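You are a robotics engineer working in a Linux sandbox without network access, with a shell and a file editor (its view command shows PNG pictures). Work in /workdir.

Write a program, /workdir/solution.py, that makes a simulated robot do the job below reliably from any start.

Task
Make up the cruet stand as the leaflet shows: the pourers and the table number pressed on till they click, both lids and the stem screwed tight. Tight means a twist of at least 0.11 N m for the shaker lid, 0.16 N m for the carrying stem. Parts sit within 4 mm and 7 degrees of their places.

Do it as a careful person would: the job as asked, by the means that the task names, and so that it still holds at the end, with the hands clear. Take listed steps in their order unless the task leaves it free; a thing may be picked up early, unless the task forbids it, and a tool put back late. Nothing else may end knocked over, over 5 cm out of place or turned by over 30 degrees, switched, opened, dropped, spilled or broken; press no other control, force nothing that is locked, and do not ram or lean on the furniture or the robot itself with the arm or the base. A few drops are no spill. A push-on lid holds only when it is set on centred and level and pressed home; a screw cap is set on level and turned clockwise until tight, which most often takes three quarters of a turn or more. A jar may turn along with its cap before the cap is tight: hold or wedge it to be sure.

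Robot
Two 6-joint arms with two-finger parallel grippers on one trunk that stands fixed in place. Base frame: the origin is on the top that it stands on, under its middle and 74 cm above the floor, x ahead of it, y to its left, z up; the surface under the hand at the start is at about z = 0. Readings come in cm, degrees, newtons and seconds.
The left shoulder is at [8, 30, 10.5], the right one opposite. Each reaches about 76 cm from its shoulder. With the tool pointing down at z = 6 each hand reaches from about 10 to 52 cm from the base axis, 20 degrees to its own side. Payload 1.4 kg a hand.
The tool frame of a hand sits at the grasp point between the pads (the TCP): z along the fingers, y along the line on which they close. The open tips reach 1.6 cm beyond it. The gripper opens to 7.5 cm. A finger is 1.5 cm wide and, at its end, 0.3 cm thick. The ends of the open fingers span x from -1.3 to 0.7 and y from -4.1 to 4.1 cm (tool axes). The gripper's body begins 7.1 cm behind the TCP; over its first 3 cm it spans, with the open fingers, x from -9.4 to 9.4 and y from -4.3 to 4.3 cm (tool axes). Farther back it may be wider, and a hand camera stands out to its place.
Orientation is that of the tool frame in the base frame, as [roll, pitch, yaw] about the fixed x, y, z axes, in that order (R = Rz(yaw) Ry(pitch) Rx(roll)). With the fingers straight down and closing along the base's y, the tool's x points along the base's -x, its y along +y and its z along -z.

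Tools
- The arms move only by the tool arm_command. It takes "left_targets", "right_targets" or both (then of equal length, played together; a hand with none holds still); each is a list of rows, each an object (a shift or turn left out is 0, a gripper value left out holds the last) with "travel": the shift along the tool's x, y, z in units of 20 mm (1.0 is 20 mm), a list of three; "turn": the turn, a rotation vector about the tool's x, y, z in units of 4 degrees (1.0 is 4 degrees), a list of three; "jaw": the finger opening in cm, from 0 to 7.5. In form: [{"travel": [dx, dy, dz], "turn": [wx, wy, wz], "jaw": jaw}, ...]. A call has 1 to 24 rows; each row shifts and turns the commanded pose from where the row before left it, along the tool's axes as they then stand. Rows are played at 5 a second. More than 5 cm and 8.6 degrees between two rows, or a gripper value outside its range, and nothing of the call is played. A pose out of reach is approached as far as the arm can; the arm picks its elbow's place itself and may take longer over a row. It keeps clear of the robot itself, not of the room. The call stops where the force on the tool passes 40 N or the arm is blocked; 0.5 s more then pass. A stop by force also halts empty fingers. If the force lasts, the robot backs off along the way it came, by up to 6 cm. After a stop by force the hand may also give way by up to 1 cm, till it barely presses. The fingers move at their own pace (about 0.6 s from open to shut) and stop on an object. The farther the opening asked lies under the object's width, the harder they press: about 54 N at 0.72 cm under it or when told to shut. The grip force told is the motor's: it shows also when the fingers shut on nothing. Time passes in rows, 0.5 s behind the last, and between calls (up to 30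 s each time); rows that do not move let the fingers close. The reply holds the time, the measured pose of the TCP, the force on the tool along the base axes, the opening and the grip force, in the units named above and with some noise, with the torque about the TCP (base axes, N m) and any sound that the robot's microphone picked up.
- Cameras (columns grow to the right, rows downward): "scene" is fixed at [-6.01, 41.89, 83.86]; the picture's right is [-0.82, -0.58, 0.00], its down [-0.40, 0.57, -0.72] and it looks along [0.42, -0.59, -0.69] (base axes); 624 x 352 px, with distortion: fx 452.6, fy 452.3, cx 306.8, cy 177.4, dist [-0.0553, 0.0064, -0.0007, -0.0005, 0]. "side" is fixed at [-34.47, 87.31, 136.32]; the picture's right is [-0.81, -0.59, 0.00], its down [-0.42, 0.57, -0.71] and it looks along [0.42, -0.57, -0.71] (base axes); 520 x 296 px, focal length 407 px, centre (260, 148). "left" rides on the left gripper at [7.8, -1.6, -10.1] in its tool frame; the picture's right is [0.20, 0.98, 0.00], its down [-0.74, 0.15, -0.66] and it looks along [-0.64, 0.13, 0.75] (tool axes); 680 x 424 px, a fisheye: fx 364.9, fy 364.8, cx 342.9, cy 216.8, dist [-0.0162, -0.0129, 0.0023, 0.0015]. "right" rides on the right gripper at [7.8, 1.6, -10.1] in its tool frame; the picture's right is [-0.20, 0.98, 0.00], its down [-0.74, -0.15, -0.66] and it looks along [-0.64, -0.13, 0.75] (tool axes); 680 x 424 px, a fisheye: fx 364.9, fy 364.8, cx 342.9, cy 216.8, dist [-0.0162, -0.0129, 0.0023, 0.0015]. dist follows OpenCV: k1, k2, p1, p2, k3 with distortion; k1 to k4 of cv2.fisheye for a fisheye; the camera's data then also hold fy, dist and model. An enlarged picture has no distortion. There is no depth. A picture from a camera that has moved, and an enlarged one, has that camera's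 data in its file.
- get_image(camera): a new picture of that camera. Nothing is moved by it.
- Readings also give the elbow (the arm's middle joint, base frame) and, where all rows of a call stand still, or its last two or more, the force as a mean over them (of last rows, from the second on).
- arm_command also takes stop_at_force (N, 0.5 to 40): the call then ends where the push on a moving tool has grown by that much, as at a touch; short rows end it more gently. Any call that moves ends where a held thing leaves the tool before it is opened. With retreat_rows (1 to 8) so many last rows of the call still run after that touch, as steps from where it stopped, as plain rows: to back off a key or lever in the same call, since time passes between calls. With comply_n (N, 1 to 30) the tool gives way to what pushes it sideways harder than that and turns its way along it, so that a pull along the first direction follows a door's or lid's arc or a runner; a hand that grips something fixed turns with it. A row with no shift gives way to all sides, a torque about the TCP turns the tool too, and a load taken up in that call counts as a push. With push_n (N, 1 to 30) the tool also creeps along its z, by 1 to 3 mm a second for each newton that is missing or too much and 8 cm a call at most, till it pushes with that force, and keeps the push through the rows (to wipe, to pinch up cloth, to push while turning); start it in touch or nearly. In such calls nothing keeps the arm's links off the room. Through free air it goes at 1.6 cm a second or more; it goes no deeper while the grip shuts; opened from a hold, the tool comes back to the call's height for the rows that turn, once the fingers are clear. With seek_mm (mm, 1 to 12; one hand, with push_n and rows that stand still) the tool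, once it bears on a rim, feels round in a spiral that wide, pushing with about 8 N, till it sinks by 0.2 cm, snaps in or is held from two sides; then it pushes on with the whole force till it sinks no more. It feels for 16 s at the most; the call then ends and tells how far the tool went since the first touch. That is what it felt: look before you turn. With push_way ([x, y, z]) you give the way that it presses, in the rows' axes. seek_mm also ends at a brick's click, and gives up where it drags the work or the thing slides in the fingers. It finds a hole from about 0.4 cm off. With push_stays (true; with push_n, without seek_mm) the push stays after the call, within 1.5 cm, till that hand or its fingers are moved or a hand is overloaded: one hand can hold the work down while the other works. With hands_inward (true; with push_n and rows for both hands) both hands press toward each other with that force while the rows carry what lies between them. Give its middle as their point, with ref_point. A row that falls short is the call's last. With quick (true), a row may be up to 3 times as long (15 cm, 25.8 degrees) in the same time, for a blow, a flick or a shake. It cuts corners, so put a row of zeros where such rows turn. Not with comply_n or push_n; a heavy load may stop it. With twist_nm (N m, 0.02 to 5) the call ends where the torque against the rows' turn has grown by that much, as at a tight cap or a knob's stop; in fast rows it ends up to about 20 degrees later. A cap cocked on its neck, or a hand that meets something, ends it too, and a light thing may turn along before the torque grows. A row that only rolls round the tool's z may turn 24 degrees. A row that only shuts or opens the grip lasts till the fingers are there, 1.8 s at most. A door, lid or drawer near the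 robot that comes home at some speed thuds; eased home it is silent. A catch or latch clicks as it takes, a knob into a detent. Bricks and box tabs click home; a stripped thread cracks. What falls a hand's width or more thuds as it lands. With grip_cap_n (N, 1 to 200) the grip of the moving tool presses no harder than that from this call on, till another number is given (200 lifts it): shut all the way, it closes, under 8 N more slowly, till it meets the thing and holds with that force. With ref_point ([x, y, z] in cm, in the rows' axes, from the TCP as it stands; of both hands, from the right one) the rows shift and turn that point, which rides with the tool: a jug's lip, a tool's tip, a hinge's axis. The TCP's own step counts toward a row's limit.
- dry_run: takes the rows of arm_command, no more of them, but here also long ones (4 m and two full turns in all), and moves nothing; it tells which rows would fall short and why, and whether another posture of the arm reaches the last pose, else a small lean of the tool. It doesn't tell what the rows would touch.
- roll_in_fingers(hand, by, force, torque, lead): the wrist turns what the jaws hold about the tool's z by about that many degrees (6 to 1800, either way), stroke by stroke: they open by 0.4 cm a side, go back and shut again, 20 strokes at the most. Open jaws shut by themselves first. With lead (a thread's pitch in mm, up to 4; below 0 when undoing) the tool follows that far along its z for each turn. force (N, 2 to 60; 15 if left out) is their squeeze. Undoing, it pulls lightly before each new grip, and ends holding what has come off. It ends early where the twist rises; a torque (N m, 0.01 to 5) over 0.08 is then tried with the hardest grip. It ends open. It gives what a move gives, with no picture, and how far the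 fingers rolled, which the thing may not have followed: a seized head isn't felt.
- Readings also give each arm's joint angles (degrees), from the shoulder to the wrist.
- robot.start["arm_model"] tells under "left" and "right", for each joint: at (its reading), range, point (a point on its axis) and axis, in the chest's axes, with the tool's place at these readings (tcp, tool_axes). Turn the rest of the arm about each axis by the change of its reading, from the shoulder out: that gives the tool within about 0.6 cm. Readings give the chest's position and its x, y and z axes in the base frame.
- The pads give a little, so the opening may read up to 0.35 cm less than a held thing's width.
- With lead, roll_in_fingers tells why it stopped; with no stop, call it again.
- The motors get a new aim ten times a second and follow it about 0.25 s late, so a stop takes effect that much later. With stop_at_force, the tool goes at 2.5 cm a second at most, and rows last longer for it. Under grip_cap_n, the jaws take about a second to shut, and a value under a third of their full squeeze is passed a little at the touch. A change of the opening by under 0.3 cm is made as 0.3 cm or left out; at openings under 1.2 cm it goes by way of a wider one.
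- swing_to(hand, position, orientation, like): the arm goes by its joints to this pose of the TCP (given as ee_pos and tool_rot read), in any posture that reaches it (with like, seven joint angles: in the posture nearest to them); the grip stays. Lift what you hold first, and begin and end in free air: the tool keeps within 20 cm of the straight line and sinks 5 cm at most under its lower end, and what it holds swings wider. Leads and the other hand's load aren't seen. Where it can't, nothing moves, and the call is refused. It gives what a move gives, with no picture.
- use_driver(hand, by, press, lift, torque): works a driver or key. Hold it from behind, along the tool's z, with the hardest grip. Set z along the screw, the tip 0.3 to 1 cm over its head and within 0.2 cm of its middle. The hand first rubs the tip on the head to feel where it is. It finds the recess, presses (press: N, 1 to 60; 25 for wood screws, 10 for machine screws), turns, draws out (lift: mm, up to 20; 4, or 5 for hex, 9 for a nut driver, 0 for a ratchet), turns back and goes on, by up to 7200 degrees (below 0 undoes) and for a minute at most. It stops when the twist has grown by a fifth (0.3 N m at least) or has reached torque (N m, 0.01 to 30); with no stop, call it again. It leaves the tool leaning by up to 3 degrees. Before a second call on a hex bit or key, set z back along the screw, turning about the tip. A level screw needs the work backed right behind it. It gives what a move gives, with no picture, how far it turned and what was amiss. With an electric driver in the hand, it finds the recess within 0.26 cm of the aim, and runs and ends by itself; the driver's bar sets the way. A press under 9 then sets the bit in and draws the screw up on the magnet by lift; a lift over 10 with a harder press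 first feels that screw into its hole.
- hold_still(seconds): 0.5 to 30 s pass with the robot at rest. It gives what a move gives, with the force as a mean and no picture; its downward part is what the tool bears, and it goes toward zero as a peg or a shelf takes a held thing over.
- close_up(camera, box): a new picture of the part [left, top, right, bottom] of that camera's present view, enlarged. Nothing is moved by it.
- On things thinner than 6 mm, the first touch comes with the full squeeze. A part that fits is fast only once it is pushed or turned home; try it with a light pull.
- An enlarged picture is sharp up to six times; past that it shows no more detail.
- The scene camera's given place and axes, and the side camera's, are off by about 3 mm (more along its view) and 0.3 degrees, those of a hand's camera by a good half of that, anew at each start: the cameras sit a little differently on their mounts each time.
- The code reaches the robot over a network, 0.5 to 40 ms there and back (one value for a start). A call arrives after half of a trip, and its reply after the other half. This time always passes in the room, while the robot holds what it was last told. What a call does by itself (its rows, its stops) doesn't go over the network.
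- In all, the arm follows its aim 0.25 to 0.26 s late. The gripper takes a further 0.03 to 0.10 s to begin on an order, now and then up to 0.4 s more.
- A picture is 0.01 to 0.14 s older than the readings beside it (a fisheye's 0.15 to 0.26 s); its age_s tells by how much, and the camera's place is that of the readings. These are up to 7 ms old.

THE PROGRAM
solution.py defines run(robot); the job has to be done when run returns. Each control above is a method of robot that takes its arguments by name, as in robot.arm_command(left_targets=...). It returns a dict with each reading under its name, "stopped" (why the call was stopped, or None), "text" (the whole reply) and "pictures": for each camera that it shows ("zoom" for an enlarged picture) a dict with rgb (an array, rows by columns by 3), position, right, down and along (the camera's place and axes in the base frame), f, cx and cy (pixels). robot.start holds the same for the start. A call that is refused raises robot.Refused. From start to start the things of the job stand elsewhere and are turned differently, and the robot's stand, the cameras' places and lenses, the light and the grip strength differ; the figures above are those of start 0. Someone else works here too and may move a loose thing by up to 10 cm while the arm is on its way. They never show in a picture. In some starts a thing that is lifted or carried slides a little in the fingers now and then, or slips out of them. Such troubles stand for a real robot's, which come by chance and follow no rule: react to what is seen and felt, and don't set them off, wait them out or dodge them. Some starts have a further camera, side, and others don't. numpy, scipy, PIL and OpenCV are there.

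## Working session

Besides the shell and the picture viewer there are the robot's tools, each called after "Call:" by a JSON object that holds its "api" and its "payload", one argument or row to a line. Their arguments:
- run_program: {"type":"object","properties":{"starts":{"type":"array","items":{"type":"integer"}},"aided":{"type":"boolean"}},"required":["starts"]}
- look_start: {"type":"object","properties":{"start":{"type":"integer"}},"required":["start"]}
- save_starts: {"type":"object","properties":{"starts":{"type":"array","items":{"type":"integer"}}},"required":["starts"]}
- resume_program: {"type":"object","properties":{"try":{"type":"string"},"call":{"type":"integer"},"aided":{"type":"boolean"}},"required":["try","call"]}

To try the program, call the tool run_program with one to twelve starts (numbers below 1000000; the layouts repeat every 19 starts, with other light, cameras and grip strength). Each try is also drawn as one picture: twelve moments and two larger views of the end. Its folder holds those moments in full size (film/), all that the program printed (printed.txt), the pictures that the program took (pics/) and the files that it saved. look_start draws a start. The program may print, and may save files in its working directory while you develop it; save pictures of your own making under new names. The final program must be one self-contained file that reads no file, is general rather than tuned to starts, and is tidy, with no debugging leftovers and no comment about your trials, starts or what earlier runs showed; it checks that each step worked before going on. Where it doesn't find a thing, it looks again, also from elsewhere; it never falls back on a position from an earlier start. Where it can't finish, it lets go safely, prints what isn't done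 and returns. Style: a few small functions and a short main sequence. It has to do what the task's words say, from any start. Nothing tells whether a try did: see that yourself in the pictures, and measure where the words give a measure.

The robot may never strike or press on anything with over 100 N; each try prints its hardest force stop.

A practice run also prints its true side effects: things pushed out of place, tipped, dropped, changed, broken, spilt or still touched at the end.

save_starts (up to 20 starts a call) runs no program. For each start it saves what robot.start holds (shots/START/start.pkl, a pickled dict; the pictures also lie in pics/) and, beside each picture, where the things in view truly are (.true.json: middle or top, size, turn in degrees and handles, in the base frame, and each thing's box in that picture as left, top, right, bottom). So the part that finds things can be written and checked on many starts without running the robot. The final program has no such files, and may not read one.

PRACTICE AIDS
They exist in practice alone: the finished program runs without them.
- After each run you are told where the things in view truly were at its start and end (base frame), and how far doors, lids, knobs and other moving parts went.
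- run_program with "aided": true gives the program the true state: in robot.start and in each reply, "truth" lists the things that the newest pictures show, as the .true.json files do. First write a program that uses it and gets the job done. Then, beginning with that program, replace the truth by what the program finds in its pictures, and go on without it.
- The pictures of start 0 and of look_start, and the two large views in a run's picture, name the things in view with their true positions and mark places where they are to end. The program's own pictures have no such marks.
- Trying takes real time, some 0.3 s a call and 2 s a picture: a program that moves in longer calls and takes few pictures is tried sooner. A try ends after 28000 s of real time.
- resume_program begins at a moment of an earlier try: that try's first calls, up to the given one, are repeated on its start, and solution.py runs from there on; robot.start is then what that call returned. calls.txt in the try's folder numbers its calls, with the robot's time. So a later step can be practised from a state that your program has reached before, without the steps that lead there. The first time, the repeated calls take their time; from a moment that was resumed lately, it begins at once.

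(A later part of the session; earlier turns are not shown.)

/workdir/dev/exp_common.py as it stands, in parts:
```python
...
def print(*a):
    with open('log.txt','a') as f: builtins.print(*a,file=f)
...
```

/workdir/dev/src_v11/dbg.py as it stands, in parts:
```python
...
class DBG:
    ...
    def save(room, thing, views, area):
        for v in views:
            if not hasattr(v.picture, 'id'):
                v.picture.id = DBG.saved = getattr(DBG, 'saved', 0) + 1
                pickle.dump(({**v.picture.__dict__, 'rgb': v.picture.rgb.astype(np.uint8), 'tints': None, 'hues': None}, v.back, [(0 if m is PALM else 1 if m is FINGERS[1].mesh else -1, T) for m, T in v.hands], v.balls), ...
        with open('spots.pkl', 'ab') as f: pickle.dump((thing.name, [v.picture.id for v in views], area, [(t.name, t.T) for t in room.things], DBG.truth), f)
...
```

```bash
cd /workdir && ls runs/ | grep 027; ls runs/027_start153 | grep -v '^[pv][0-9]' ; grep -n "PLAN\|FINAL" -A0 runs/027_start153/log.txt | head -30; grep -A12 FINAL runs/027_start153/log.txt; ls runs/027_start153/pics | wc -l; grep -h "PLAN.*pourer" runs/027*/log.txt
```

```text
027_start147
027_start149
027_start152
027_start153
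027_start154
027_start155
027_start156
027_start157
027_start158
027_start159
calls.txt
film
film.png
log.txt
pics
printed.txt
solution.py
spots.pkl
troubles.pkl
35:[24|74] PLAN second pourer 12.0 right -65 0  [-0.5   0.87  0.  ] [ 25.39 -28.4    1.25]
--
60:[55|124] PLAN table number 20.7 right -85 0  [-0.84  0.48 -0.26] [ 21.98 -15.14   1.55]
--
75:[77|165] PLAN stem 4.5 right 40 120 stand [0. 0. 1.] [3.   0.   1.45]
--
166:[228|416] PLAN oil cruet 2.2 left 45 0 stand [0. 0. 1.] [3.  6.2 0.9]
--
224:[269|475] PLAN vinegar cruet 4.4 right 50 0 stand [0. 0. 1.] [ 3.  -6.2  0.9]
--
271:[311|548] PLAN first pourer 2.8 right 25 0 oil cruet [0. 0. 1.] [0.   0.   9.15]
--
325:[365|627] PLAN second pourer 8.3 right 75 0 vinegar cruet [0. 0. 1.] [0.   0.   9.15]
--
369:[406|690] PLAN salt shaker 2.7 right 40 0 stand [0. 0. 1.] [-3.8  6.2  0.9]
--
401:[429|716] PLAN salt shaker 2.6 right -20 0 stand [0. 0. 1.] [-3.8  6.2  0.9]
--
425:[453|757] PLAN salt shaker 3.5 right 40 0 stand [0. 0. 1.] [-3.8  6.2  0.9]
--
469:[494|809] PLAN pepper shaker 2.9 right 40 0 stand [0. 0. 1.] [-3.8 -6.2  0.9]
--
523:[537|862] PLAN first lid 15.6 right -10 45 salt shaker [0. 0. 1.] [0.   0.   4.95]
--
627:[692|1107] PLAN second lid 14.8 right 35 75 pepper shaker [0. 0. 1.] [0.   0.   4.95]
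--
727:[826|1316] PLAN toothpick holder 4.8 right 45 0 stand [0. 0. 1.] [-4.   0.   0.9]
--
786:[885|1392] PLAN table number 11.5 right 75 0 stem [0. 0. 1.] [ 0.   0.  13.1]
--
[946|1501] FINAL [38.0, -22.5, 1.3] -90.0 
   stem (array([3. , 0. , 8.6]), 61.0, 0) 
   oil cruet (array([2.9, 6.2, 6.2]), -7.0, 0) 
   vinegar cruet (array([ 3.1, -6.2,  6.2]), -10.0, 0) 
   first pourer (array([ 2.9,  6.2, 13. ]), -68.0, 0) 
   second pourer (array([ 3.1, -6.2, 13. ]), -5.0, 0) 
   salt shaker (array([-3.7,  6.3,  3.9]), 143.0, 0) 
   pepper shaker (array([-3.8, -6.1,  3.9]), 186.0, 0) 
   first lid (array([-3.7,  6.3,  6.9]), 190.0, 0) 
   second lid (array([-3.8, -6.1,  6.9]), 54.0, 0) 
   toothpick holder (array([-3.9,  0. ,  4.2]), -36.0, 0) 
   table number (array([ 3. ,  0. , 17.1]), 180.0, 0)
740
[24|69] PLAN second pourer 13.4 left 110 0  [-0.5  -0.87  0.  ] [21.39  4.4   1.25]
[314|540] PLAN first pourer 3.7 left 25 0 oil cruet [0. 0. 1.] [0.   0.   9.15]
[363|608] PLAN second pourer 8.6 right -45 0 vinegar cruet [0. 0. 1.] [0.   0.   9.15]
[49|122] PLAN second pourer 11.1 left -60 0  [-0.87  0.5   0.  ] [ 26.4  -11.39   1.25]
[350|643] PLAN first pourer 2.8 left 30 0 oil cruet [0. 0. 1.] [0.   0.   9.15]
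[392|709] PLAN first pourer 3.3 left 30 0 oil cruet [0. 0. 1.] [0.   0.   9.15]
[437|776] PLAN second pourer 10.2 right 75 0 vinegar cruet [0. 0. 1.] [0.   0.   9.15]
[35|97] PLAN second pourer 21.3 left 90 0  [-0.5  -0.87  0.  ] [25.39 28.4   1.25]
[337|617] PLAN first pourer 2.8 right 25 0 oil cruet [0. 0. 1.] [0.   0.   9.15]
[388|690] PLAN second pourer 8.4 right -45 0 vinegar cruet [0. 0. 1.] [0.   0.   9.15]
[24|74] PLAN second pourer 12.0 right -65 0  [-0.5   0.87  0.  ] [ 25.39 -28.4    1.25]
[311|548] PLAN first pourer 2.8 right 25 0 oil cruet [0. 0. 1.] [0.   0.   9.15]
[365|627] PLAN second pourer 8.3 right 75 0 vinegar cruet [0. 0. 1.] [0.   0.   9.15]
[252|470] PLAN first pourer 2.6 right 25 0 oil cruet [0. 0. 1.] [0.   0.   9.15]
[318|580] PLAN first pourer 9.0 right 65 0 oil cruet [0. 0. 1.] [0.   0.   9.15]
[358|677] PLAN second pourer 2.2 right 20 0 vinegar cruet [0. 0. 1.] [0.   0.   9.15]
[31|111] PLAN second pourer 23.8 right 130 0  [0.87 0.5  0.  ] [17.6   8.61  1.25]
[293|557] PLAN first pourer 3.0 left 30 0 oil cruet [0. 0. 1.] [0.   0.   9.15]
[336|613] PLAN second pourer 7.4 left 70 0 vinegar cruet [0. 0. 1.] [0.   0.   9.15]
[293|525] PLAN first pourer 2.4 right 25 0 oil cruet [0. 0. 1.] [0.   0.   9.15]
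[343|601] PLAN second pourer 2.6 right 25 0 vinegar cruet [0. 0. 1.] [0.   0.   9.15]
[387|672] PLAN second pourer 3.3 right 25 0 vinegar cruet [0. 0. 1.] [0.   0.   9.15]
[807|2030] PLAN second pourer 13.8 left 120 0  [ 0.5  -0.87  0.  ] [ 18.61 -19.6    1.25]
[862|2165] PLAN second pourer 7.7 right 65 0 vinegar cruet [0. 0. 1.] [0.   0.   9.15]
[307|537] PLAN first pourer 2.2 right 20 0 oil cruet [0. 0. 1.] [0.   0.   9.15]
[360|615] PLAN second pourer 2.4 right 25 0 vinegar cruet [0. 0. 1.] [0.   0.   9.15]
[24|82] PLAN second pourer 13.3 right 115 0  [0.5  0.87 0.  ] [22.61  3.6   1.25]
[362|650] PLAN first pourer 3.0 left 30 0 oil cruet [0. 0. 1.] [0.   0.   9.15]
[425|739] PLAN second pourer 9.0 left 75 0 vinegar cruet [0. 0. 1.] [0.   0.   9.15]
```

```bash
cd /workdir && cat runs/027_start153/pics/400_zoom.json 2>/dev/null | head -c 900; ls runs/027_start153/pics | sed -n 280,330p | tr '\n' ' '; sed -n 271,372p runs/027_start153/log.txt | cut -c1-230
```

```text
{"position": [-7.18, 32.26, 89.25], "right": [-0.8502, -0.5265, 0.0], "down": [-0.3994, 0.6448, -0.6517], "along": [0.3431, -0.554, -0.7585], "f": 798.1, "cx": 273.8, "cy": 118.1, "age_s": 0.12}379_right.png 380_zoom.json 380_zoom.png 381_zoom.json 381_zoom.png 383_right.json 383_right.png 384_zoom.json 384_zoom.png 385_zoom.json 385_zoom.png 398_left.json 398_left.png 399_right.json 399_right.png 400_zoom.json 400_zoom.png 401_right.json 401_right.png 402_zoom.json 402_zoom.png 403_zoom.json 403_zoom.png 406_right.json 406_right.png 407_zoom.json 407_zoom.png 408_zoom.json 408_zoom.png 410_right.json 410_right.png 412_right.json 412_right.png 416_right.json 416_right.png 420_left.json 420_left.png 421_right.json 421_right.png 422_zoom.json 422_zoom.png 423_zoom.json 423_zoom.png 425_right.json 425_right.png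 426_zoom.json 426_zoom.png 427_zoom.json 427_zoom.png 429_right.json 429_right.png [311|548] PLAN first pourer 2.8 right 25 0 oil cruet [0. 0. 1.] [0.   0.   9.15]
[318|568] look 148 right |u|=3.2 second_tray:0.85/106 leaflet:0.79/24 toothpick_holder:0.07/8 first_pourer:0.74/40 f:0.65/32 f:0.70/14 f:0.76/63 f:0.65/63
[318|568] look 149 scene |u|=1.7 second_tray:0.85/21 toothpick_holder:0.56/78 first_pourer:0.85/49
[318|568]   confirm first pourer 0.2 [0.74 0.85] [ 0.53  0.09 -0.17] tilt 1/0
[320|570] look 150 right |u|=2.4 second_tray:0.91/88 first_pourer:0.72/49 f:0.77/18 f:0.80/63 f:0.70/63
[322|573] look 151 right |u|=3.6 second_tray:0.89/75 toothpick_holder:0.03/7 first_pourer:0.73/50 f:0.81/8 f:0.79/63 f:0.67/63
[322|573]   hover first pourer [ 0.56  0.11 -0.17] tilt 0/0 miss [ 0.49 -0.98  0.01 -0.25 -0.27 -0.24] sd [0.47 0.36 0.23 0.04 0.06 0.05]
[324|576] look 152 right |u|=1.3 second_tray:0.90/81 toothpick_holder:0.17/4 first_pourer:0.73/52 f:0.83/12 f:0.81/63 f:0.70/63
[324|576]   hover first pourer [ 0.57  0.12 -0.17] tilt 0/0 miss [-0.26  0.44  0.03  0.23  0.01  0.15] sd [0.45 0.34 0.22 0.04 0.06 0.05]
[326|579] look 153 right |u|=3.2 second_tray:0.91/75 toothpick_holder:0.00/7 first_pourer:0.66/50 f:0.85/10 f:0.81/63 f:0.65/63
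[326|579]   hover first pourer [ 0.57  0.12 -0.17] tilt 0/0 miss [-0.04 -0.27  0.03 -0.25 -0.04 -0.18] sd [0.44 0.32 0.22 0.04 0.06 0.05]
[328|583]   gripped first pourer 2.06 51.4 [ 0.37  0.12 -0.17] tilt 0/1
[330|584] look 154 right |u|=2.5 second_tray:0.89/85 first_pourer:0.59/50 f:0.78/12 f:0.74/58 f:0.49/72
[332|594]   helper left [-49.12  -1.76 -14.63  72.4   -6.05   8.64] [-0.13 -9.34 41.18] 0.0
[333|594] look 155 left |u|=3.5 stand:0.42/162 first_tray:0.90/64 second_tray:0.85/76 leaflet:0.57/62 oil_cruet:0.64/37 vinegar_cruet:0.52/21 pepper_shaker:0.67/19 stem:0.61/56 first_pourer:0.59/18 salt_shaker:0.64/22 first_lid:0.
[336|594] look 156 right |u|=3.7 stand:0.64/29 first_tray:0.54/7 second_tray:0.78/90 leaflet:0.72/59 oil_cruet:0.62/64 vinegar_cruet:0.42/59 stem:0.69/95 first_pourer:0.60/52 f:0.82/57 f:0.43/73
[336|594] look 157 left |u|=5.3 stand:0.34/97 first_tray:0.57/13 leaflet:0.80/39 oil_cruet:0.42/90 vinegar_cruet:0.27/88 stem:0.44/140 first_pourer:0.36/52 f:0.80/15 f:0.41/32
[336|594] look 158 scene |u|=2.7 stand:0.44/224 first_tray:0.85/9 oil_cruet:0.00/15 vinegar_cruet:0.31/13 stem:0.49/87 f:0.37/10
[336|594]   confirm oil cruet 0.2 [0.62 0.42 0.  ] [ 0.61  0.06 -0.08] tilt 1/0
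[336|594] look 159 right |u|=3.6 stand:0.62/31 first_tray:0.55/7 second_tray:0.77/90 leaflet:0.72/58 oil_cruet:0.63/63 vinegar_cruet:0.42/59 stem:0.69/95 first_pourer:0.60/52 f:0.82/57 f:0.43/73
[336|594] look 160 left |u|=5.3 stand:0.34/97 first_tray:0.57/13 leaflet:0.80/39 oil_cruet:0.42/90 vinegar_cruet:0.27/88 stem:0.44/140 first_pourer:0.35/52 f:0.78/13 f:0.41/32
[336|594] look 161 scene |u|=2.7 stand:0.45/222 first_tray:0.85/9 oil_cruet:0.00/15 vinegar_cruet:0.29/13 stem:0.50/87 f:0.35/10
[336|594]   confirm oil cruet 1 [0.63 0.42 0.  ] [ 0.61  0.06 -0.08] tilt 1/0
[336|594] look 162 scene |u|=1.7 stand:0.44/222 first_tray:0.85/9 oil_cruet:0.00/15 vinegar_cruet:0.56/12 stem:0.51/93 f:0.30/10
[336|594] look 163 left |u|=5.4 stand:0.34/96 first_tray:0.54/12 leaflet:0.80/39 oil_cruet:0.42/90 vinegar_cruet:0.28/88 stem:0.44/140 first_pourer:0.37/52 f:0.79/15 f:0.46/32
[336|594] look 164 right |u|=4.5 stand:0.61/32 first_tray:0.55/7 second_tray:0.76/90 leaflet:0.71/58 oil_cruet:0.62/63 vinegar_cruet:0.43/59 stem:0.68/95 first_pourer:0.58/52 f:0.82/57 f:0.43/73
[336|594]   confirm oil cruet 1 [0.   0.42 0.62] [ 0.61  0.05 -0.08] tilt 1/0
[340|599] look 165 right |u|=3.2 stand:0.72/40 first_tray:0.87/46 second_tray:0.72/70 leaflet:0.66/76 oil_cruet:0.57/65 vinegar_cruet:0.44/71 stem:0.69/105 first_pourer:0.70/53 salt_shaker:0.66/24 f:0.80/60 f:0.50/73
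[340|599] look 166 left |u|=4.4 stand:0.40/66 first_tray:0.53/16 leaflet:0.86/36 oil_cruet:0.41/90 vinegar_cruet:0.25/88 stem:0.43/138 first_pourer:0.42/52 f:0.60/30 f:0.39/52
[340|599] look 167 scene |u|=2.5 stand:0.43/189 first_tray:0.87/6 oil_cruet:0.00/15 vinegar_cruet:0.28/24 stem:0.58/121 first_pourer:0.84/15 f:0.44/8 f:0.72/20
[340|599]   confirm first pourer 0.2 [0.7  0.42 0.84] [ 0.69  0.11 -0.07] tilt 0/1
[344|603] look 168 right |u|=3.0 stand:0.58/73 first_tray:0.90/41 second_tray:0.70/70 leaflet:0.72/64 oil_cruet:0.57/71 vinegar_cruet:0.47/73 stem:0.64/120 first_pourer:0.62/54 salt_shaker:0.73/15 f:0.82/58 f:0.59/69
[344|603] look 169 left |u|=2.8 stand:0.41/81 first_tray:0.56/12 leaflet:0.90/30 oil_cruet:0.35/81 vinegar_cruet:0.26/90 stem:0.40/138 first_pourer:0.43/53 f:0.70/31 f:0.38/60
[344|603] look 170 scene |u|=1.6 stand:0.44/208 first_tray:0.86/13 oil_cruet:0.00/15 vinegar_cruet:0.51/19 stem:0.50/90 first_pourer:0.60/6 f:0.47/10
[344|603]   align first pourer [ 0.68  0.06 -0.08] tilt 1/2 | [ 0.58  0.06 -0.08] tilt 1/0 off [-0.11  0.08  0.6 ] tilt 0.4 sd [0.36 0.32 1.96 0.04 0.04 0.03]
[348|606] look 171 right |u|=3.5 stand:0.61/63 first_tray:0.90/40 second_tray:0.67/68 leaflet:0.61/67 oil_cruet:0.50/70 vinegar_cruet:0.42/75 stem:0.66/121 first_pourer:0.67/55 salt_shaker:0.75/15 f:0.84/59 f:0.60/69
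[348|606] look 172 left |u|=3.5 stand:0.38/78 first_tray:0.51/13 leaflet:0.87/31 oil_cruet:0.43/84 vinegar_cruet:0.22/90 stem:0.43/138 first_pourer:0.44/53 f:0.70/31 f:0.39/61
[348|606] look 173 scene |u|=1.5 stand:0.45/213 first_tray:0.87/13 oil_cruet:0.00/15 vinegar_cruet:0.36/15 stem:0.50/95 first_pourer:0.72/7 f:0.52/9
[348|606]   align first pourer [ 0.68  0.04 -0.08] tilt 1/2 | [ 0.57  0.06 -0.08] tilt 1/0 off [ 0.01 -0.02  0.8 ] tilt 0.1 sd [0.3  0.29 1.93 0.04 0.03 0.03]
[350|611]   down first pourer 0.28 [ 0.65  0.04 -0.15] tilt 0/1 [0.0, -0.5, 2.8]
[351|612]   ## pushed 8 [0.2, 0.1, 7.1] [-0.01, -0.05, 0.04] z 13.49 2.29 [41.0, -16.4, 13.1] -158 1 | [40.9, -16.3, 6.2] -97 0 | [ 0.56  0.16 -0.08] tilt 0/1
[352|614]   ## pushed 12 [0.9, 0.9, 11.6] [0.01, -0.06, -0.01] z 13.44 2.29 [41.0, -16.4, 13.1] -158 1 | [40.9, -16.3, 6.2] -97 0 | [ 0.56  0.16 -0.08] tilt 0/1
[353|615]   ## pushed 16 [0.0, 0.2, 15.7] [-0.03, -0.1, -0.04] z 13.40 2.29 [41.0, -16.4, 13.1] -158 1 | [40.9, -16.3, 6.2] -97 0 | [ 0.56  0.16 -0.08] tilt 0/1
[354|617]   call r {} pos [40.76, -16.91, 13.22] F [-1.0, 1.1, 18.2] M [-0.12, -0.16, 0.0] {'heard': 'snap'}
[354|617]   ## pushed 20 [-1.0, 1.1, 18.2] [-0.12, -0.16, 0.0] z 13.22 2.29 [40.9, -16.3, 13.0] -158 0 | [40.9, -16.3, 6.2] -97 0 | [0.66 0.06 0.02] tilt 0/0
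[357|621]   ## done [0.0, -0.8, -0.5] [0.0, 0.01, 0.02] z 18.08 4.2 [40.9, -16.3, 13.0] -158 0 | [40.9, -16.3, 6.2] -97 0 | [0.66 0.06 0.02] tilt 0/0
[360|627] look 174 left |u|=3.9 stand:0.40/159 first_tray:0.81/40 second_tray:0.86/76 leaflet:0.52/62 oil_cruet:0.58/31 vinegar_cruet:0.47/21 stem:0.65/56 first_pourer:0.51/23 salt_shaker:0.65/9 first_lid:0.15/4 f:0.42/68 f:0.72/6
[361|627] look 175 right |u|=5.8 stand:0.42/360 first_tray:0.83/57 second_tray:0.20/18 leaflet:0.92/15 oil_cruet:0.62/56 stem:0.73/102 first_pourer:0.75/16 salt_shaker:0.80/18 f:0.59/67 f:0.54/68
[362|627] look 176 scene |u|=2.5 stand:0.56/157 first_tray:0.83/60 second_tray:0.78/38 leaflet:0.89/27 oil_cruet:0.00/6 vinegar_cruet:0.78/28 toothpick_holder:0.54/9 pepper_shaker:0.13/4 stem:0.69/46 first_lid:0.47/11 second_lid:0
[362|627] located second pourer 0.54/0.25 [0.39 0.02 0.05] tilt 90/90 axis 120 31.0
[365|627] look 177 right |u|=4.6 stand:0.44/359 first_tray:0.85/57 second_tray:0.20/18 leaflet:0.91/15 oil_cruet:0.61/55 stem:0.74/104 first_pourer:0.78/15 salt_shaker:0.80/18 second_pourer:0.75/48 f:0.56/67 f:0.52/68
[365|627] look 178 left |u|=4.1 stand:0.53/66 first_tray:0.55/46 table_number:0.76/36 second_pourer:0.63/71 f:0.61/32 f:0.77/19
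[365|627] look 179 scene |u|=2.0 stand:0.45/233 table_number:0.41/7 second_pourer:0.80/56 f:0.66/19 f:0.47/39
[365|627]   confirm second pourer 0.2 [0.75 0.63 0.8 ] [ 0.56 -0.17  0.09] tilt 87/90
[365|627] PLAN second pourer 8.3 right 75 0 vinegar cruet [0. 0. 1.] [0.   0.   9.15]
[370|640] look 180 right |u|=4.0 stand:0.49/234 first_tray:0.77/81 second_tray:0.93/73 leaflet:0.49/27 vinegar_cruet:0.52/13 toothpick_holder:0.46/28 pepper_shaker:0.62/32 stem:0.27/7 salt_shaker:0.84/45 first_lid:0.38/24 second_l
[370|640] look 181 left |u|=2.7 stand:0.53/66 first_tray:0.58/37 first_lid:0.08/8 table_number:0.79/33 second_pourer:0.66/69 f:0.58/32
[370|640] look 182 scene |u|=2.2 stand:0.44/232 first_tray:0.83/7 second_pourer:0.83/56 f:0.57/51
[370|640]   confirm second pourer 0.2 [0.71 0.66 0.83] [ 0.57 -0.11  0.11] tilt 87/90
[372|645] look 183 right |u|=2.9 stand:0.49/323 second_tray:0.91/66 oil_cruet:0.49/25 vinegar_cruet:0.62/8 stem:0.54/35 table_number:0.70/27 second_pourer:0.54/52 f:0.84/62 f:0.74/62
[374|648] look 184 right |u|=3.3 stand:0.46/320 second_tray:0.91/55 oil_cruet:0.49/16 vinegar_cruet:0.69/4 stem:0.36/27 table_number:0.64/11 second_pourer:0.54/56 f:0.84/62 f:0.73/63
[374|648]   hover second pourer [ 0.61 -0.1   0.1 ] tilt 88/90 miss [ 0.33  0.12  0.3   0.03 -0.02  0.03] sd [0.29 0.48 4.83 0.06 0.03 0.03]
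[376|651]   gripped second pourer 2.08 51.3 [0.71 0.   0.1 ] tilt 88/90
[378|653] look 185 right |u|=3.8 stand:0.45/324 second_tray:0.90/57 oil_cruet:0.51/19 vinegar_cruet:0.51/6 stem:0.39/30 second_pourer:0.42/53 f:0.80/52 f:0.54/70
[380|662]   helper left [-49.29  -1.5  -14.58  72.3   -6.     8.69] [-7.77 -7.32 50.88] 0
[381|662] look 186 left |u|=4.2 stand:0.42/161 first_tray:0.90/63 second_tray:0.85/74 leaflet:0.52/62 oil_cruet:0.60/31 vinegar_cruet:0.46/20 pepper_shaker:0.63/19 stem:0.68/55 first_pourer:0.64/22 salt_shaker:0.71/23 first_lid:0.
[384|662] look 187 right |u|=3.9 stem:0.65/10 second_pourer:0.49/55 f:0.56/41 f:0.78/52 f:0.52/70
[384|662] look 188 left |u|=6.5 stand:0.47/10 first_tray:0.59/34 leaflet:0.35/13 oil_cruet:0.28/22 vinegar_cruet:0.28/91 stem:0.51/125 first_pourer:0.72/29 salt_shaker:0.67/71 second_pourer:0.40/24 f:0.43/34
[384|662] look 189 scene |u|=3.7 stand:0.70/63 first_tray:0.77/49 leaflet:0.88/28 vinegar_cruet:0.49/89 stem:0.73/91 salt_shaker:0.79/75 second_pourer:0.46/35 f:0.65/45
[384|662]   confirm vinegar cruet 0.2 [0.28 0.49] [ 0.79 -0.1  -0.08] tilt 1/0
[384|662] look 190 right |u|=3.9 stem:0.66/10 second_pourer:0.49/55 f:0.56/41 f:0.78/52 f:0.52/70
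[384|662] look 191 left |u|=4.4 stand:0.53/10 first_tray:0.59/34 leaflet:0.35/13 oil_cruet:0.28/22 vinegar_cruet:0.28/91 stem:0.51/125 first_pourer:0.72/29 salt_shaker:0.67/71 second_pourer:0.24/28 f:0.35/34
[384|662] look 192 scene |u|=3.4 stand:0.70/63 first_tray:0.79/49 leaflet:0.88/28 vinegar_cruet:0.51/89 stem:0.73/91 salt_shaker:0.79/75 second_pourer:0.65/36 f:0.74/47
[384|662]   confirm vinegar cruet 1 [0.28 0.51] [ 0.77 -0.09 -0.08] tilt 1/0
[384|662] look 193 scene |u|=2.2 stand:0.70/62 first_tray:0.80/49 leaflet:0.88/28 vinegar_cruet:0.51/89 stem:0.74/91 salt_shaker:0.80/74 second_pourer:0.63/35 f:0.75/48
[384|662] look 194 left |u|=4.8 stand:0.67/10 first_tray:0.59/34 leaflet:0.35/13 oil_cruet:0.31/22 vinegar_cruet:0.29/91 stem:0.49/125 first_pourer:0.63/29 salt_shaker:0.67/71 second_pourer:0.24/27 f:0.33/34
[384|662] look 195 right |u|=3.9 stem:0.57/9 second_pourer:0.44/56 f:0.58/40 f:0.78/52 f:0.53/69
[384|662]   confirm vinegar cruet 1 [0.51 0.29] [ 0.76 -0.07 -0.08] tilt 1/0
[388|667] look 196 right |u|=3.4 leaflet:0.15/6 oil_cruet:0.51/16 vinegar_cruet:0.36/41 stem:0.55/61 first_pourer:0.66/29 second_pourer:0.68/56 f:0.53/25 f:0.60/55 f:0.61/73
[388|667] look 197 left |u|=5.8 first_tray:0.50/27 leaflet:0.31/15 oil_cruet:0.22/14 vinegar_cruet:0.30/86 stem:0.50/112 first_pourer:0.71/26 salt_shaker:0.60/65 second_pourer:0.49/50 f:0.28/36 f:0.48/21 f:0.50/33
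[388|667] look 198 scene |u|=4.1 stand:0.86/21 first_tray:0.81/40 leaflet:0.79/31 vinegar_cruet:0.54/87 stem:0.81/80 salt_shaker:0.81/53 second_pourer:0.70/39 f:0.56/18 f:0.35/69
[388|667]   confirm second pourer 0.2 [0.68 0.49 0.7 ] [ 0.98  0.03 -0.05] tilt 1/1
[392|670] look 199 right |u|=2.8 leaflet:0.32/10 oil_cruet:0.57/28 vinegar_cruet:0.34/43 stem:0.60/71 first_pourer:0.60/29 second_pourer:0.57/58 f:0.60/27 f:0.67/55 f:0.58/71
[392|670] look 200 left |u|=4.5 first_tray:0.42/30 leaflet:0.32/15 oil_cruet:0.36/17 vinegar_cruet:0.20/84 stem:0.49/118 first_pourer:0.71/28 salt_shaker:0.59/74 second_pourer:0.49/50 f:0.33/34 f:0.43/24 f:0.55/33
[392|670] look 201 scene |u|=4.2 stand:0.77/33 first_tray:0.74/44 leaflet:0.83/30 vinegar_cruet:0.49/79 stem:0.77/86 salt_shaker:0.82/40 second_pourer:0.52/38 f:0.45/20 f:0.57/72
[392|670]   align second pourer [ 0.96 -0.01 -0.08] tilt 1/1 | [ 0.77 -0.05 -0.07] tilt 1/0 off [-0.03  0.16  0.69] tilt 0.4 sd [0.31 0.24 3.67 0.04 0.03 0.03]
[396|673] look 202 right |u|=2.8 leaflet:0.26/9 oil_cruet:0.57/28 vinegar_cruet:0.28/40 stem:0.59/70 first_pourer:0.61/29 second_pourer:0.57/57 f:0.62/27 f:0.68/55 f:0.58/66
[396|673] look 203 left |u|=4.3 first_tray:0.44/30 leaflet:0.31/15 oil_cruet:0.35/17 vinegar_cruet:0.22/87 stem:0.47/118 first_pourer:0.71/28 salt_shaker:0.59/74 second_pourer:0.49/50 f:0.33/34 f:0.49/22 f:0.53/33
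[396|673] look 204 scene |u|=4.1 stand:0.78/33 first_tray:0.73/46 leaflet:0.84/30 vinegar_cruet:0.51/79 stem:0.76/86 salt_shaker:0.79/39 second_pourer:0.57/35 f:0.39/20 f:0.43/72
[396|673]   align second pourer [ 0.86  0.09 -0.03] tilt 0/1 | [ 0.77 -0.05 -0.07] tilt 1/0 off [0.   0.06 0.74] tilt 0.5 sd [0.29 0.21 3.29 0.03 0.03 0.02]
[398|678]   down second pourer 0.30 [ 0.97  0.05 -0.13] tilt 0/2 [-1.8, 0.0, 4.4]
[399|680]   ## pushed 8 [0.4, -1.0, 9.0] [0.01, 0.06, 0.0] z 12.34 2.31 [41.1, -28.8, 13.1] -94 2 | [41.1, -28.8, 6.2] -100 0 | [ 0.87  0.04 -0.08] tilt 0/2
[400|681]   ## pushed 12 [-0.2, -0.7, 12.4] [0.01, 0.02, -0.06] z 12.24 2.31 [41.1, -28.8, 13.1] -94 2 | [41.1, -28.8, 6.2] -100 0 | [ 0.87  0.04 -0.08] tilt 0/2
[401|682]   ## pushed 16 [-0.7, -0.8, 15.3] [0.02, -0.1, -0.03] z 12.02 2.31 [41.1, -28.8, 13.1] -94 1 | [41.1, -28.8, 6.2] -100 0 | [ 0.87  0.04 -0.08] tilt 0/1
[402|684]   ## pushed 20 [0.9, 1.6, 18.3] [0.02, -0.18, -0.06] z 11.72 2.31 [41.1, -28.8, 13.1] -95 1 | [41.1, -28.8, 6.2] -100 0 | [ 0.87  0.04 -0.08] tilt 0/1
[403|686]   call r {} pos [40.93, -29.15, 11.43] F [-0.5, -0.7, 22.8] M [0.02, -0.13, -0.02] {'heard': 'snap'}
[403|686]   ## pushed 24 [-0.5, -0.7, 22.8] [0.02, -0.13, -0.02] z 11.43 2.31 [41.1, -28.8, 13.0] -95 0 | [41.1, -28.8, 6.2] -100 0 | [0.87 0.04 0.02] tilt 0/0
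[406|690]   ## done [0.5, 1.3, -1.1] [0.03, -0.02, 0.0] z 14.93 4.22 [41.1, -28.8, 13.0] -95 0 | [41.1, -28.8, 6.2] -100 0 | [0.87 0.04 0.02] tilt 0/0
[406|690] PLAN salt shaker 2.7 right 40 0 stand [0. 0. 1.] [-3.8  6.2  0.9]
[411|696] look 205 right |u|=3.0 first_tray:0.82/75 leaflet:0.55/39 oil_cruet:0.65/19 vinegar_cruet:0.40/45 pepper_shaker:0.63/56 stem:0.64/76 first_pourer:0.54/18 salt_shaker:0.81/59 first_lid:0.33/7 second_pourer:0.61/41 f:0.48/
[411|696] look 206 left |u|=5.1 stand:0.45/67 first_tray:0.74/51 vinegar_cruet:0.20/33 pepper_shaker:0.41/80 salt_shaker:0.64/75 first_lid:0.07/7 second_pourer:0.41/21 f:0.36/28 f:0.81/11
[411|696] look 207 scene |u|=2.9 stand:0.83/19 first_tray:0.79/54 leaflet:0.14/6 vinegar_cruet:0.37/70 pepper_shaker:0.00/13 stem:0.79/31 salt_shaker:0.75/66 first_lid:0.00/11 second_lid:0.09/14 second_pourer:0.82/54 f:0.01/9 f:0.
```

```bash
cd /workdir/runs/027_start153 && python3 - <<'E'
from PIL import Image
fs=['v168_right','v169_left','v170_scene','v202_right','v203_left','v204_scene']
m=Image.new('RGB',(2040,1120))
for k,f in enumerate(fs):
    i=Image.open(f+'.jpg'); print(i.size); i.thumbnail((680,560)); m.paste(i,((k%3)*680,(k//3)*560))
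m.save('/workdir/tmp/m.png')
E
```

```text
(680, 424)
(680, 680)
(624, 350)
(680, 424)
(680, 680)
(624, 350)
```

View /workdir/tmp/m.png

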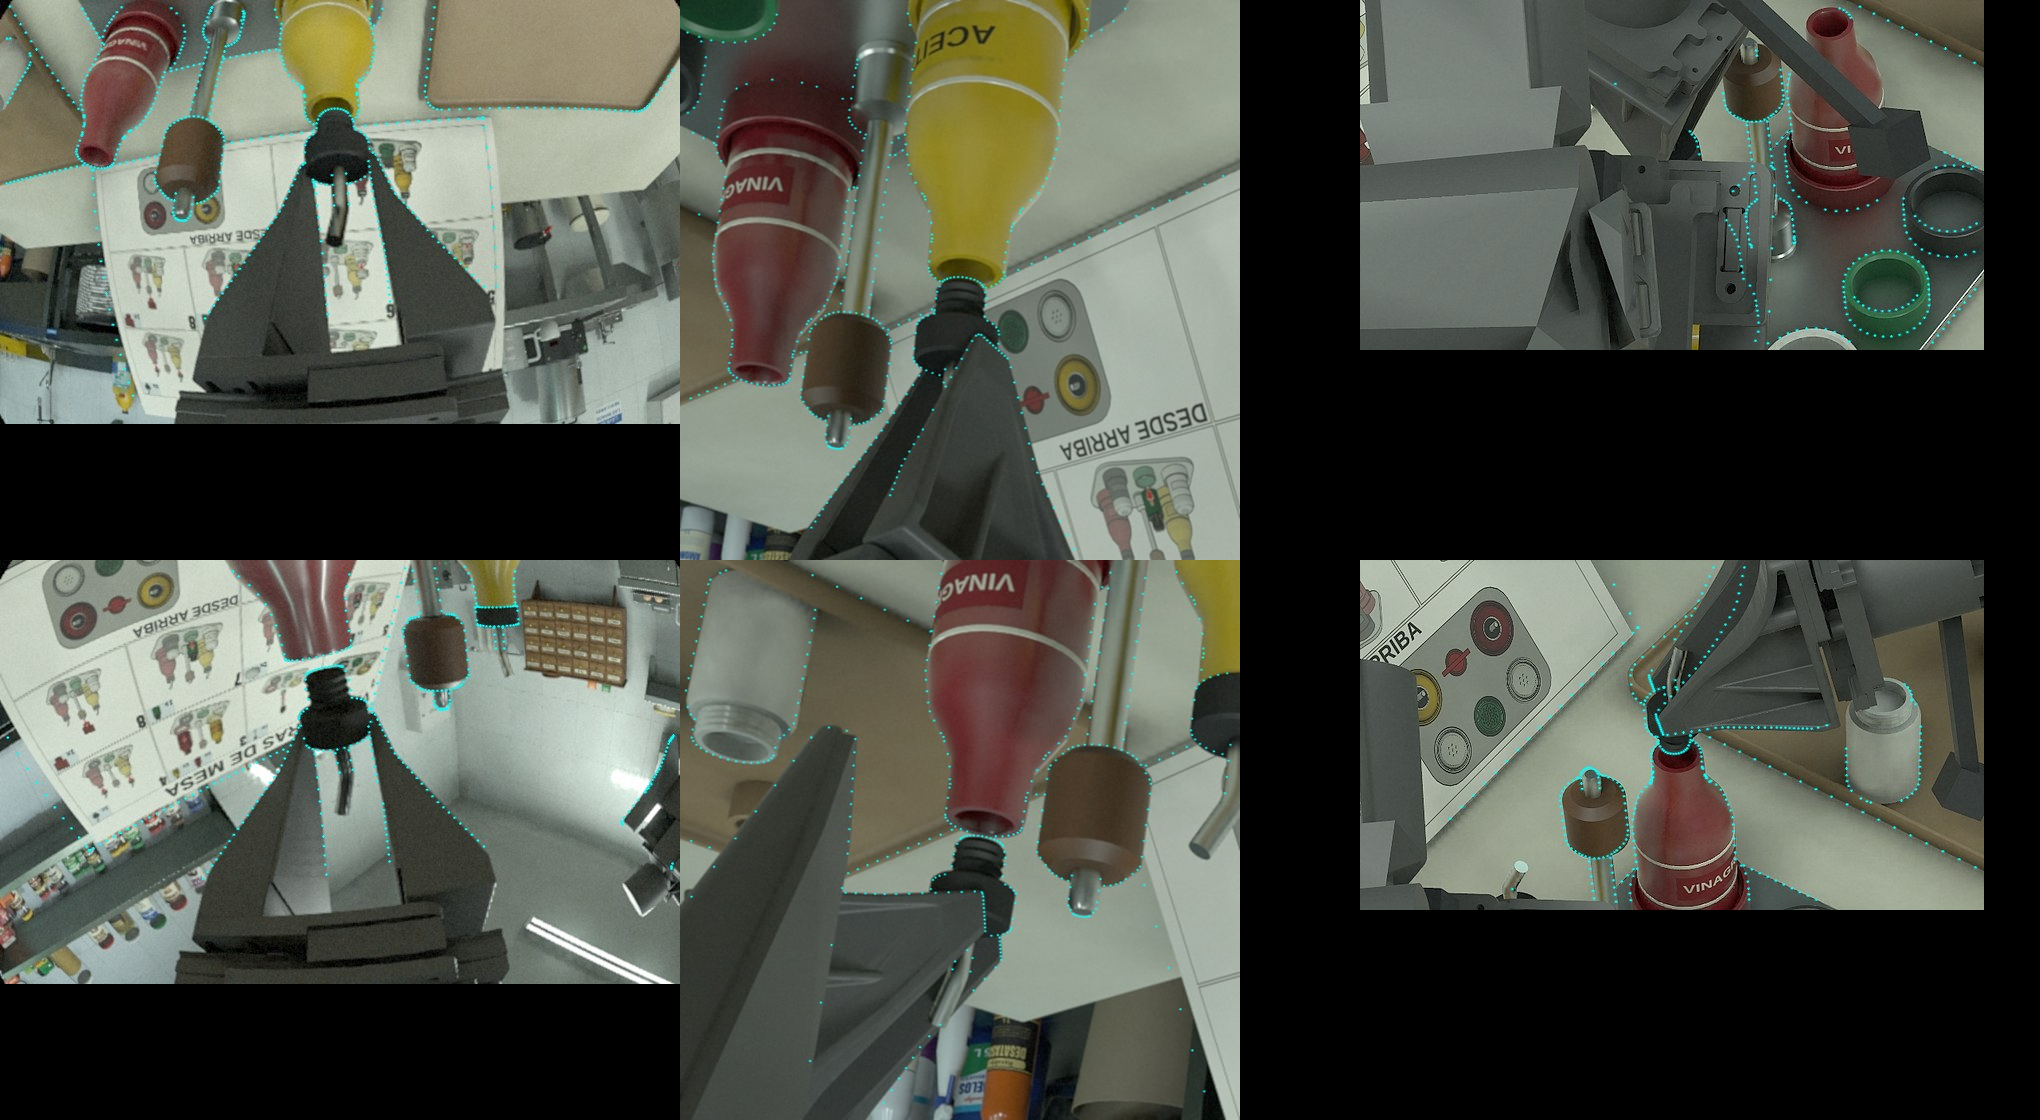

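```bash
cd /workdir && cat dev/mock.py; cat src/x2.py src/x3.py; ls tmp/*.py | head -50
```

```text
# ideal robot for planner tests: exec after solution code
class Mock:
    class Refused(Exception): pass
    def __init__(s,n):
        s.start=pickle.load(open(f'/workdir/shots/{n}/start.pkl','rb')); s.T={h:read_pose(s.start,h) for h in('left','right')}; s.jaw=dict(left=7.5,right=7.5); s.width=0; s.rows=0; s.tw=0
        import glob,json; out={}
        for f in sorted(glob.glob(f'/workdir/shots/{n}/pics/*.true.json')):
            for t in json.load(open(f))['things']: out[(t['name'],tuple(t['centre']))]=t
        s.start['truth']=list(out.values())
    def arm_command(s,**kw):
        r={'stopped':None,'text':'','heard':'snap'}
        if 'twist_nm' in kw:
            s.tw+=1
            if s.tw%3!=1: r['stopped']='torque'
        for h in s.T:
            for row in kw.get(h+'_targets',[]):
                tr,tu=np.array(row.get('travel',[0,0,0]))*2,np.array(row.get('turn',[0,0,0]))*4; assert length(tr)<5 and length(tu)<8.6,(tr,tu); s.rows+=1
                s.T[h]=s.T[h]@pose(tu,tr); s.jaw[h]=row.get('jaw',s.jaw[h]) or s.width
            r.update({h+'_ee_pos':s.T[h][:3,3],h+'_tool_rot':Rotation.from_matrix(s.T[h][:3,:3]).as_euler('xyz',degrees=True),h+'_grip_width':s.jaw[h],h+'_grasp_force':0,h+'_force':[0,0,0],h+'_moment':[0,0,.2]})
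        return r
def true_things(room,axis=0):
    tr=[t for t in DBG.truth if 'size' in t]; P={}; used=[]
    for name,shape in KINDS.items():
        if shape is LEAFLET: T=P['stand'].T@pose(29*Y,(17,0,0))
        else:
            key=next(k for k in DBG.NAMES if k in name.split()); t=next(t for t in tr if t['name']==DBG.NAMES[key] and not any(length(np.subtract(t['centre'],u))<.5 for u in used)); used.append(t['centre'])
            T=shift(*t['centre'])@spin(Z,(t['yaw']+90 if t['tilt']<9 else t['yaw']-90 if shape is NUMBER else axis))@spin(Y,t['tilt'])@shift(z=-t['size'][2]/2)
        P[name]=Body(room.table,T,spread(0,.3),shape,name); room.things.append(P[name])
    for thing in P.values():
        if thing.shape.socket and tilt(thing.T)<45: room.things.append(Body(thing,np.eye(4),np.zeros(6),thing.shape.socket,'socket'))
    return P


def run(robot):
    room, things = revive(robot, ['right'])
    part = next(things[n] for n in ('first lid', 'second lid') if length(things[n].T[:2, 3] - things['pepper shaker'].T[:2, 3]) < 1)
    below = things['pepper shaker']; part.attach(below)
    seat = Seat(below, shift(z=4.95), 1.1, press=25, twist=.11, thread=540)
    here = holds(room, room.things, part, seat, np.outer([0, 1], LEANS == -10) > 0)
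    plan = carry(room, here, here, seat); arm = plan.arm
    DBG.log('PLAN', plan.cost, arm.name, plan.lean, plan.sweep, part.parent.name)
    arm.grip(opening(part))
    close_on(room, plan, part, plan.place)
    def rel():
        a, b = DBG.true(part), DBG.true(below)
        return (a['yaw'] - b['yaw']) % 360
    variants = [(25, .31, 0), (25, .31, 1), (29, .25, 0), (32, .2, 0), (25, 0, 0), (32, 0, 0), (25, .4, 0), (25, .4, 1), (29, .3, 1)]
    for press, ratio, guard in variants * 3:
        inwards = unit((things['stand'].T[:3, 3] - part.T[:3, 3]) * [1, 1, 0])
        free = arm.T
        arm.line(arm.T, pivot=part.T, press=press, way=ratio * inwards - Z)
        start, rows = arm.T, []
        first = (start - free)[:3, 3] @ inwards
        for k in range(4):
            gone = (arm.T - start)[:3, 3] @ inwards
            share = ratio * np.clip(1.3 - gone / .4, 0, 1) if guard else ratio
            arm.line(turned(arm.T, part.T, plan.sweep / 4), pivot=part.T, press=press, way=share * inwards - Z)
            rows.append((arm.reply[arm.name + '_moment'][2], (arm.T - start)[:3, 3] @ inwards, DBG.true(below)['tilt']))
            if rows[-1][2] > 11: break
        F = arm.reply[arm.name + '_force']
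        arm.line(arm.T, press=0)
        rows = np.array(rows)
        DBG.log('EXP', press, ratio, guard, 'M %.3f' % rows[:, 0].mean(), 'first %.2f' % first, 'gone', rows[:, 1], 'tilt', rows[:, 2], 'creep %.2f' % (arm.T - free)[2, 3], 'rel', rel(), F, 'across %.2f' % (free[:3, 1] @ inwards), DBG.true(things['stand'])['centre'])
        regrip(room, plan, part)
    let_go(arm, part)


_run = run
def run(robot):
    seed = int(abs(sum(robot.start['left_ee_pos']) + sum(robot.start['right_force'])) * 1000)
    DBG.rng = np.random.default_rng(seed)
    groups = [['stem', 'second lid'], ['oil cruet', 'table number'], ['first pourer', 'toothpick holder'], ['salt shaker', 'second pourer'], ['pepper shaker', 'first lid'], ['vinegar cruet', 'table number']]
    DBG.drops = [g[i] for i, g in enumerate([groups[DBG.rng.integers(6)], groups[DBG.rng.integers(6)]])]
    DBG.log('DROPS', DBG.drops)
    _run(robot)
tmp/before.py
tmp/c.py
tmp/c1.py
tmp/c2.py
tmp/d.py
tmp/e.py
tmp/f.py
tmp/final_try.py
tmp/final_v9.py
tmp/g.py
tmp/lid.py
tmp/lint.py
tmp/n1.py
tmp/n2.py
tmp/n3.py
tmp/n4.py
tmp/n5.py
tmp/n6.py
tmp/n7.py
tmp/n8.py
tmp/p.py
tmp/pair.py
tmp/pair2.py
tmp/pv.py
tmp/r1.py
tmp/r2.py
tmp/s1.py
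tmp/s2.py
tmp/s3.py
tmp/sp.py
tmp/sweep.py
tmp/t.py
tmp/t2.py
tmp/t3.py
tmp/tip.py
tmp/v1.py
tmp/v2.py
tmp/wrap.py
```

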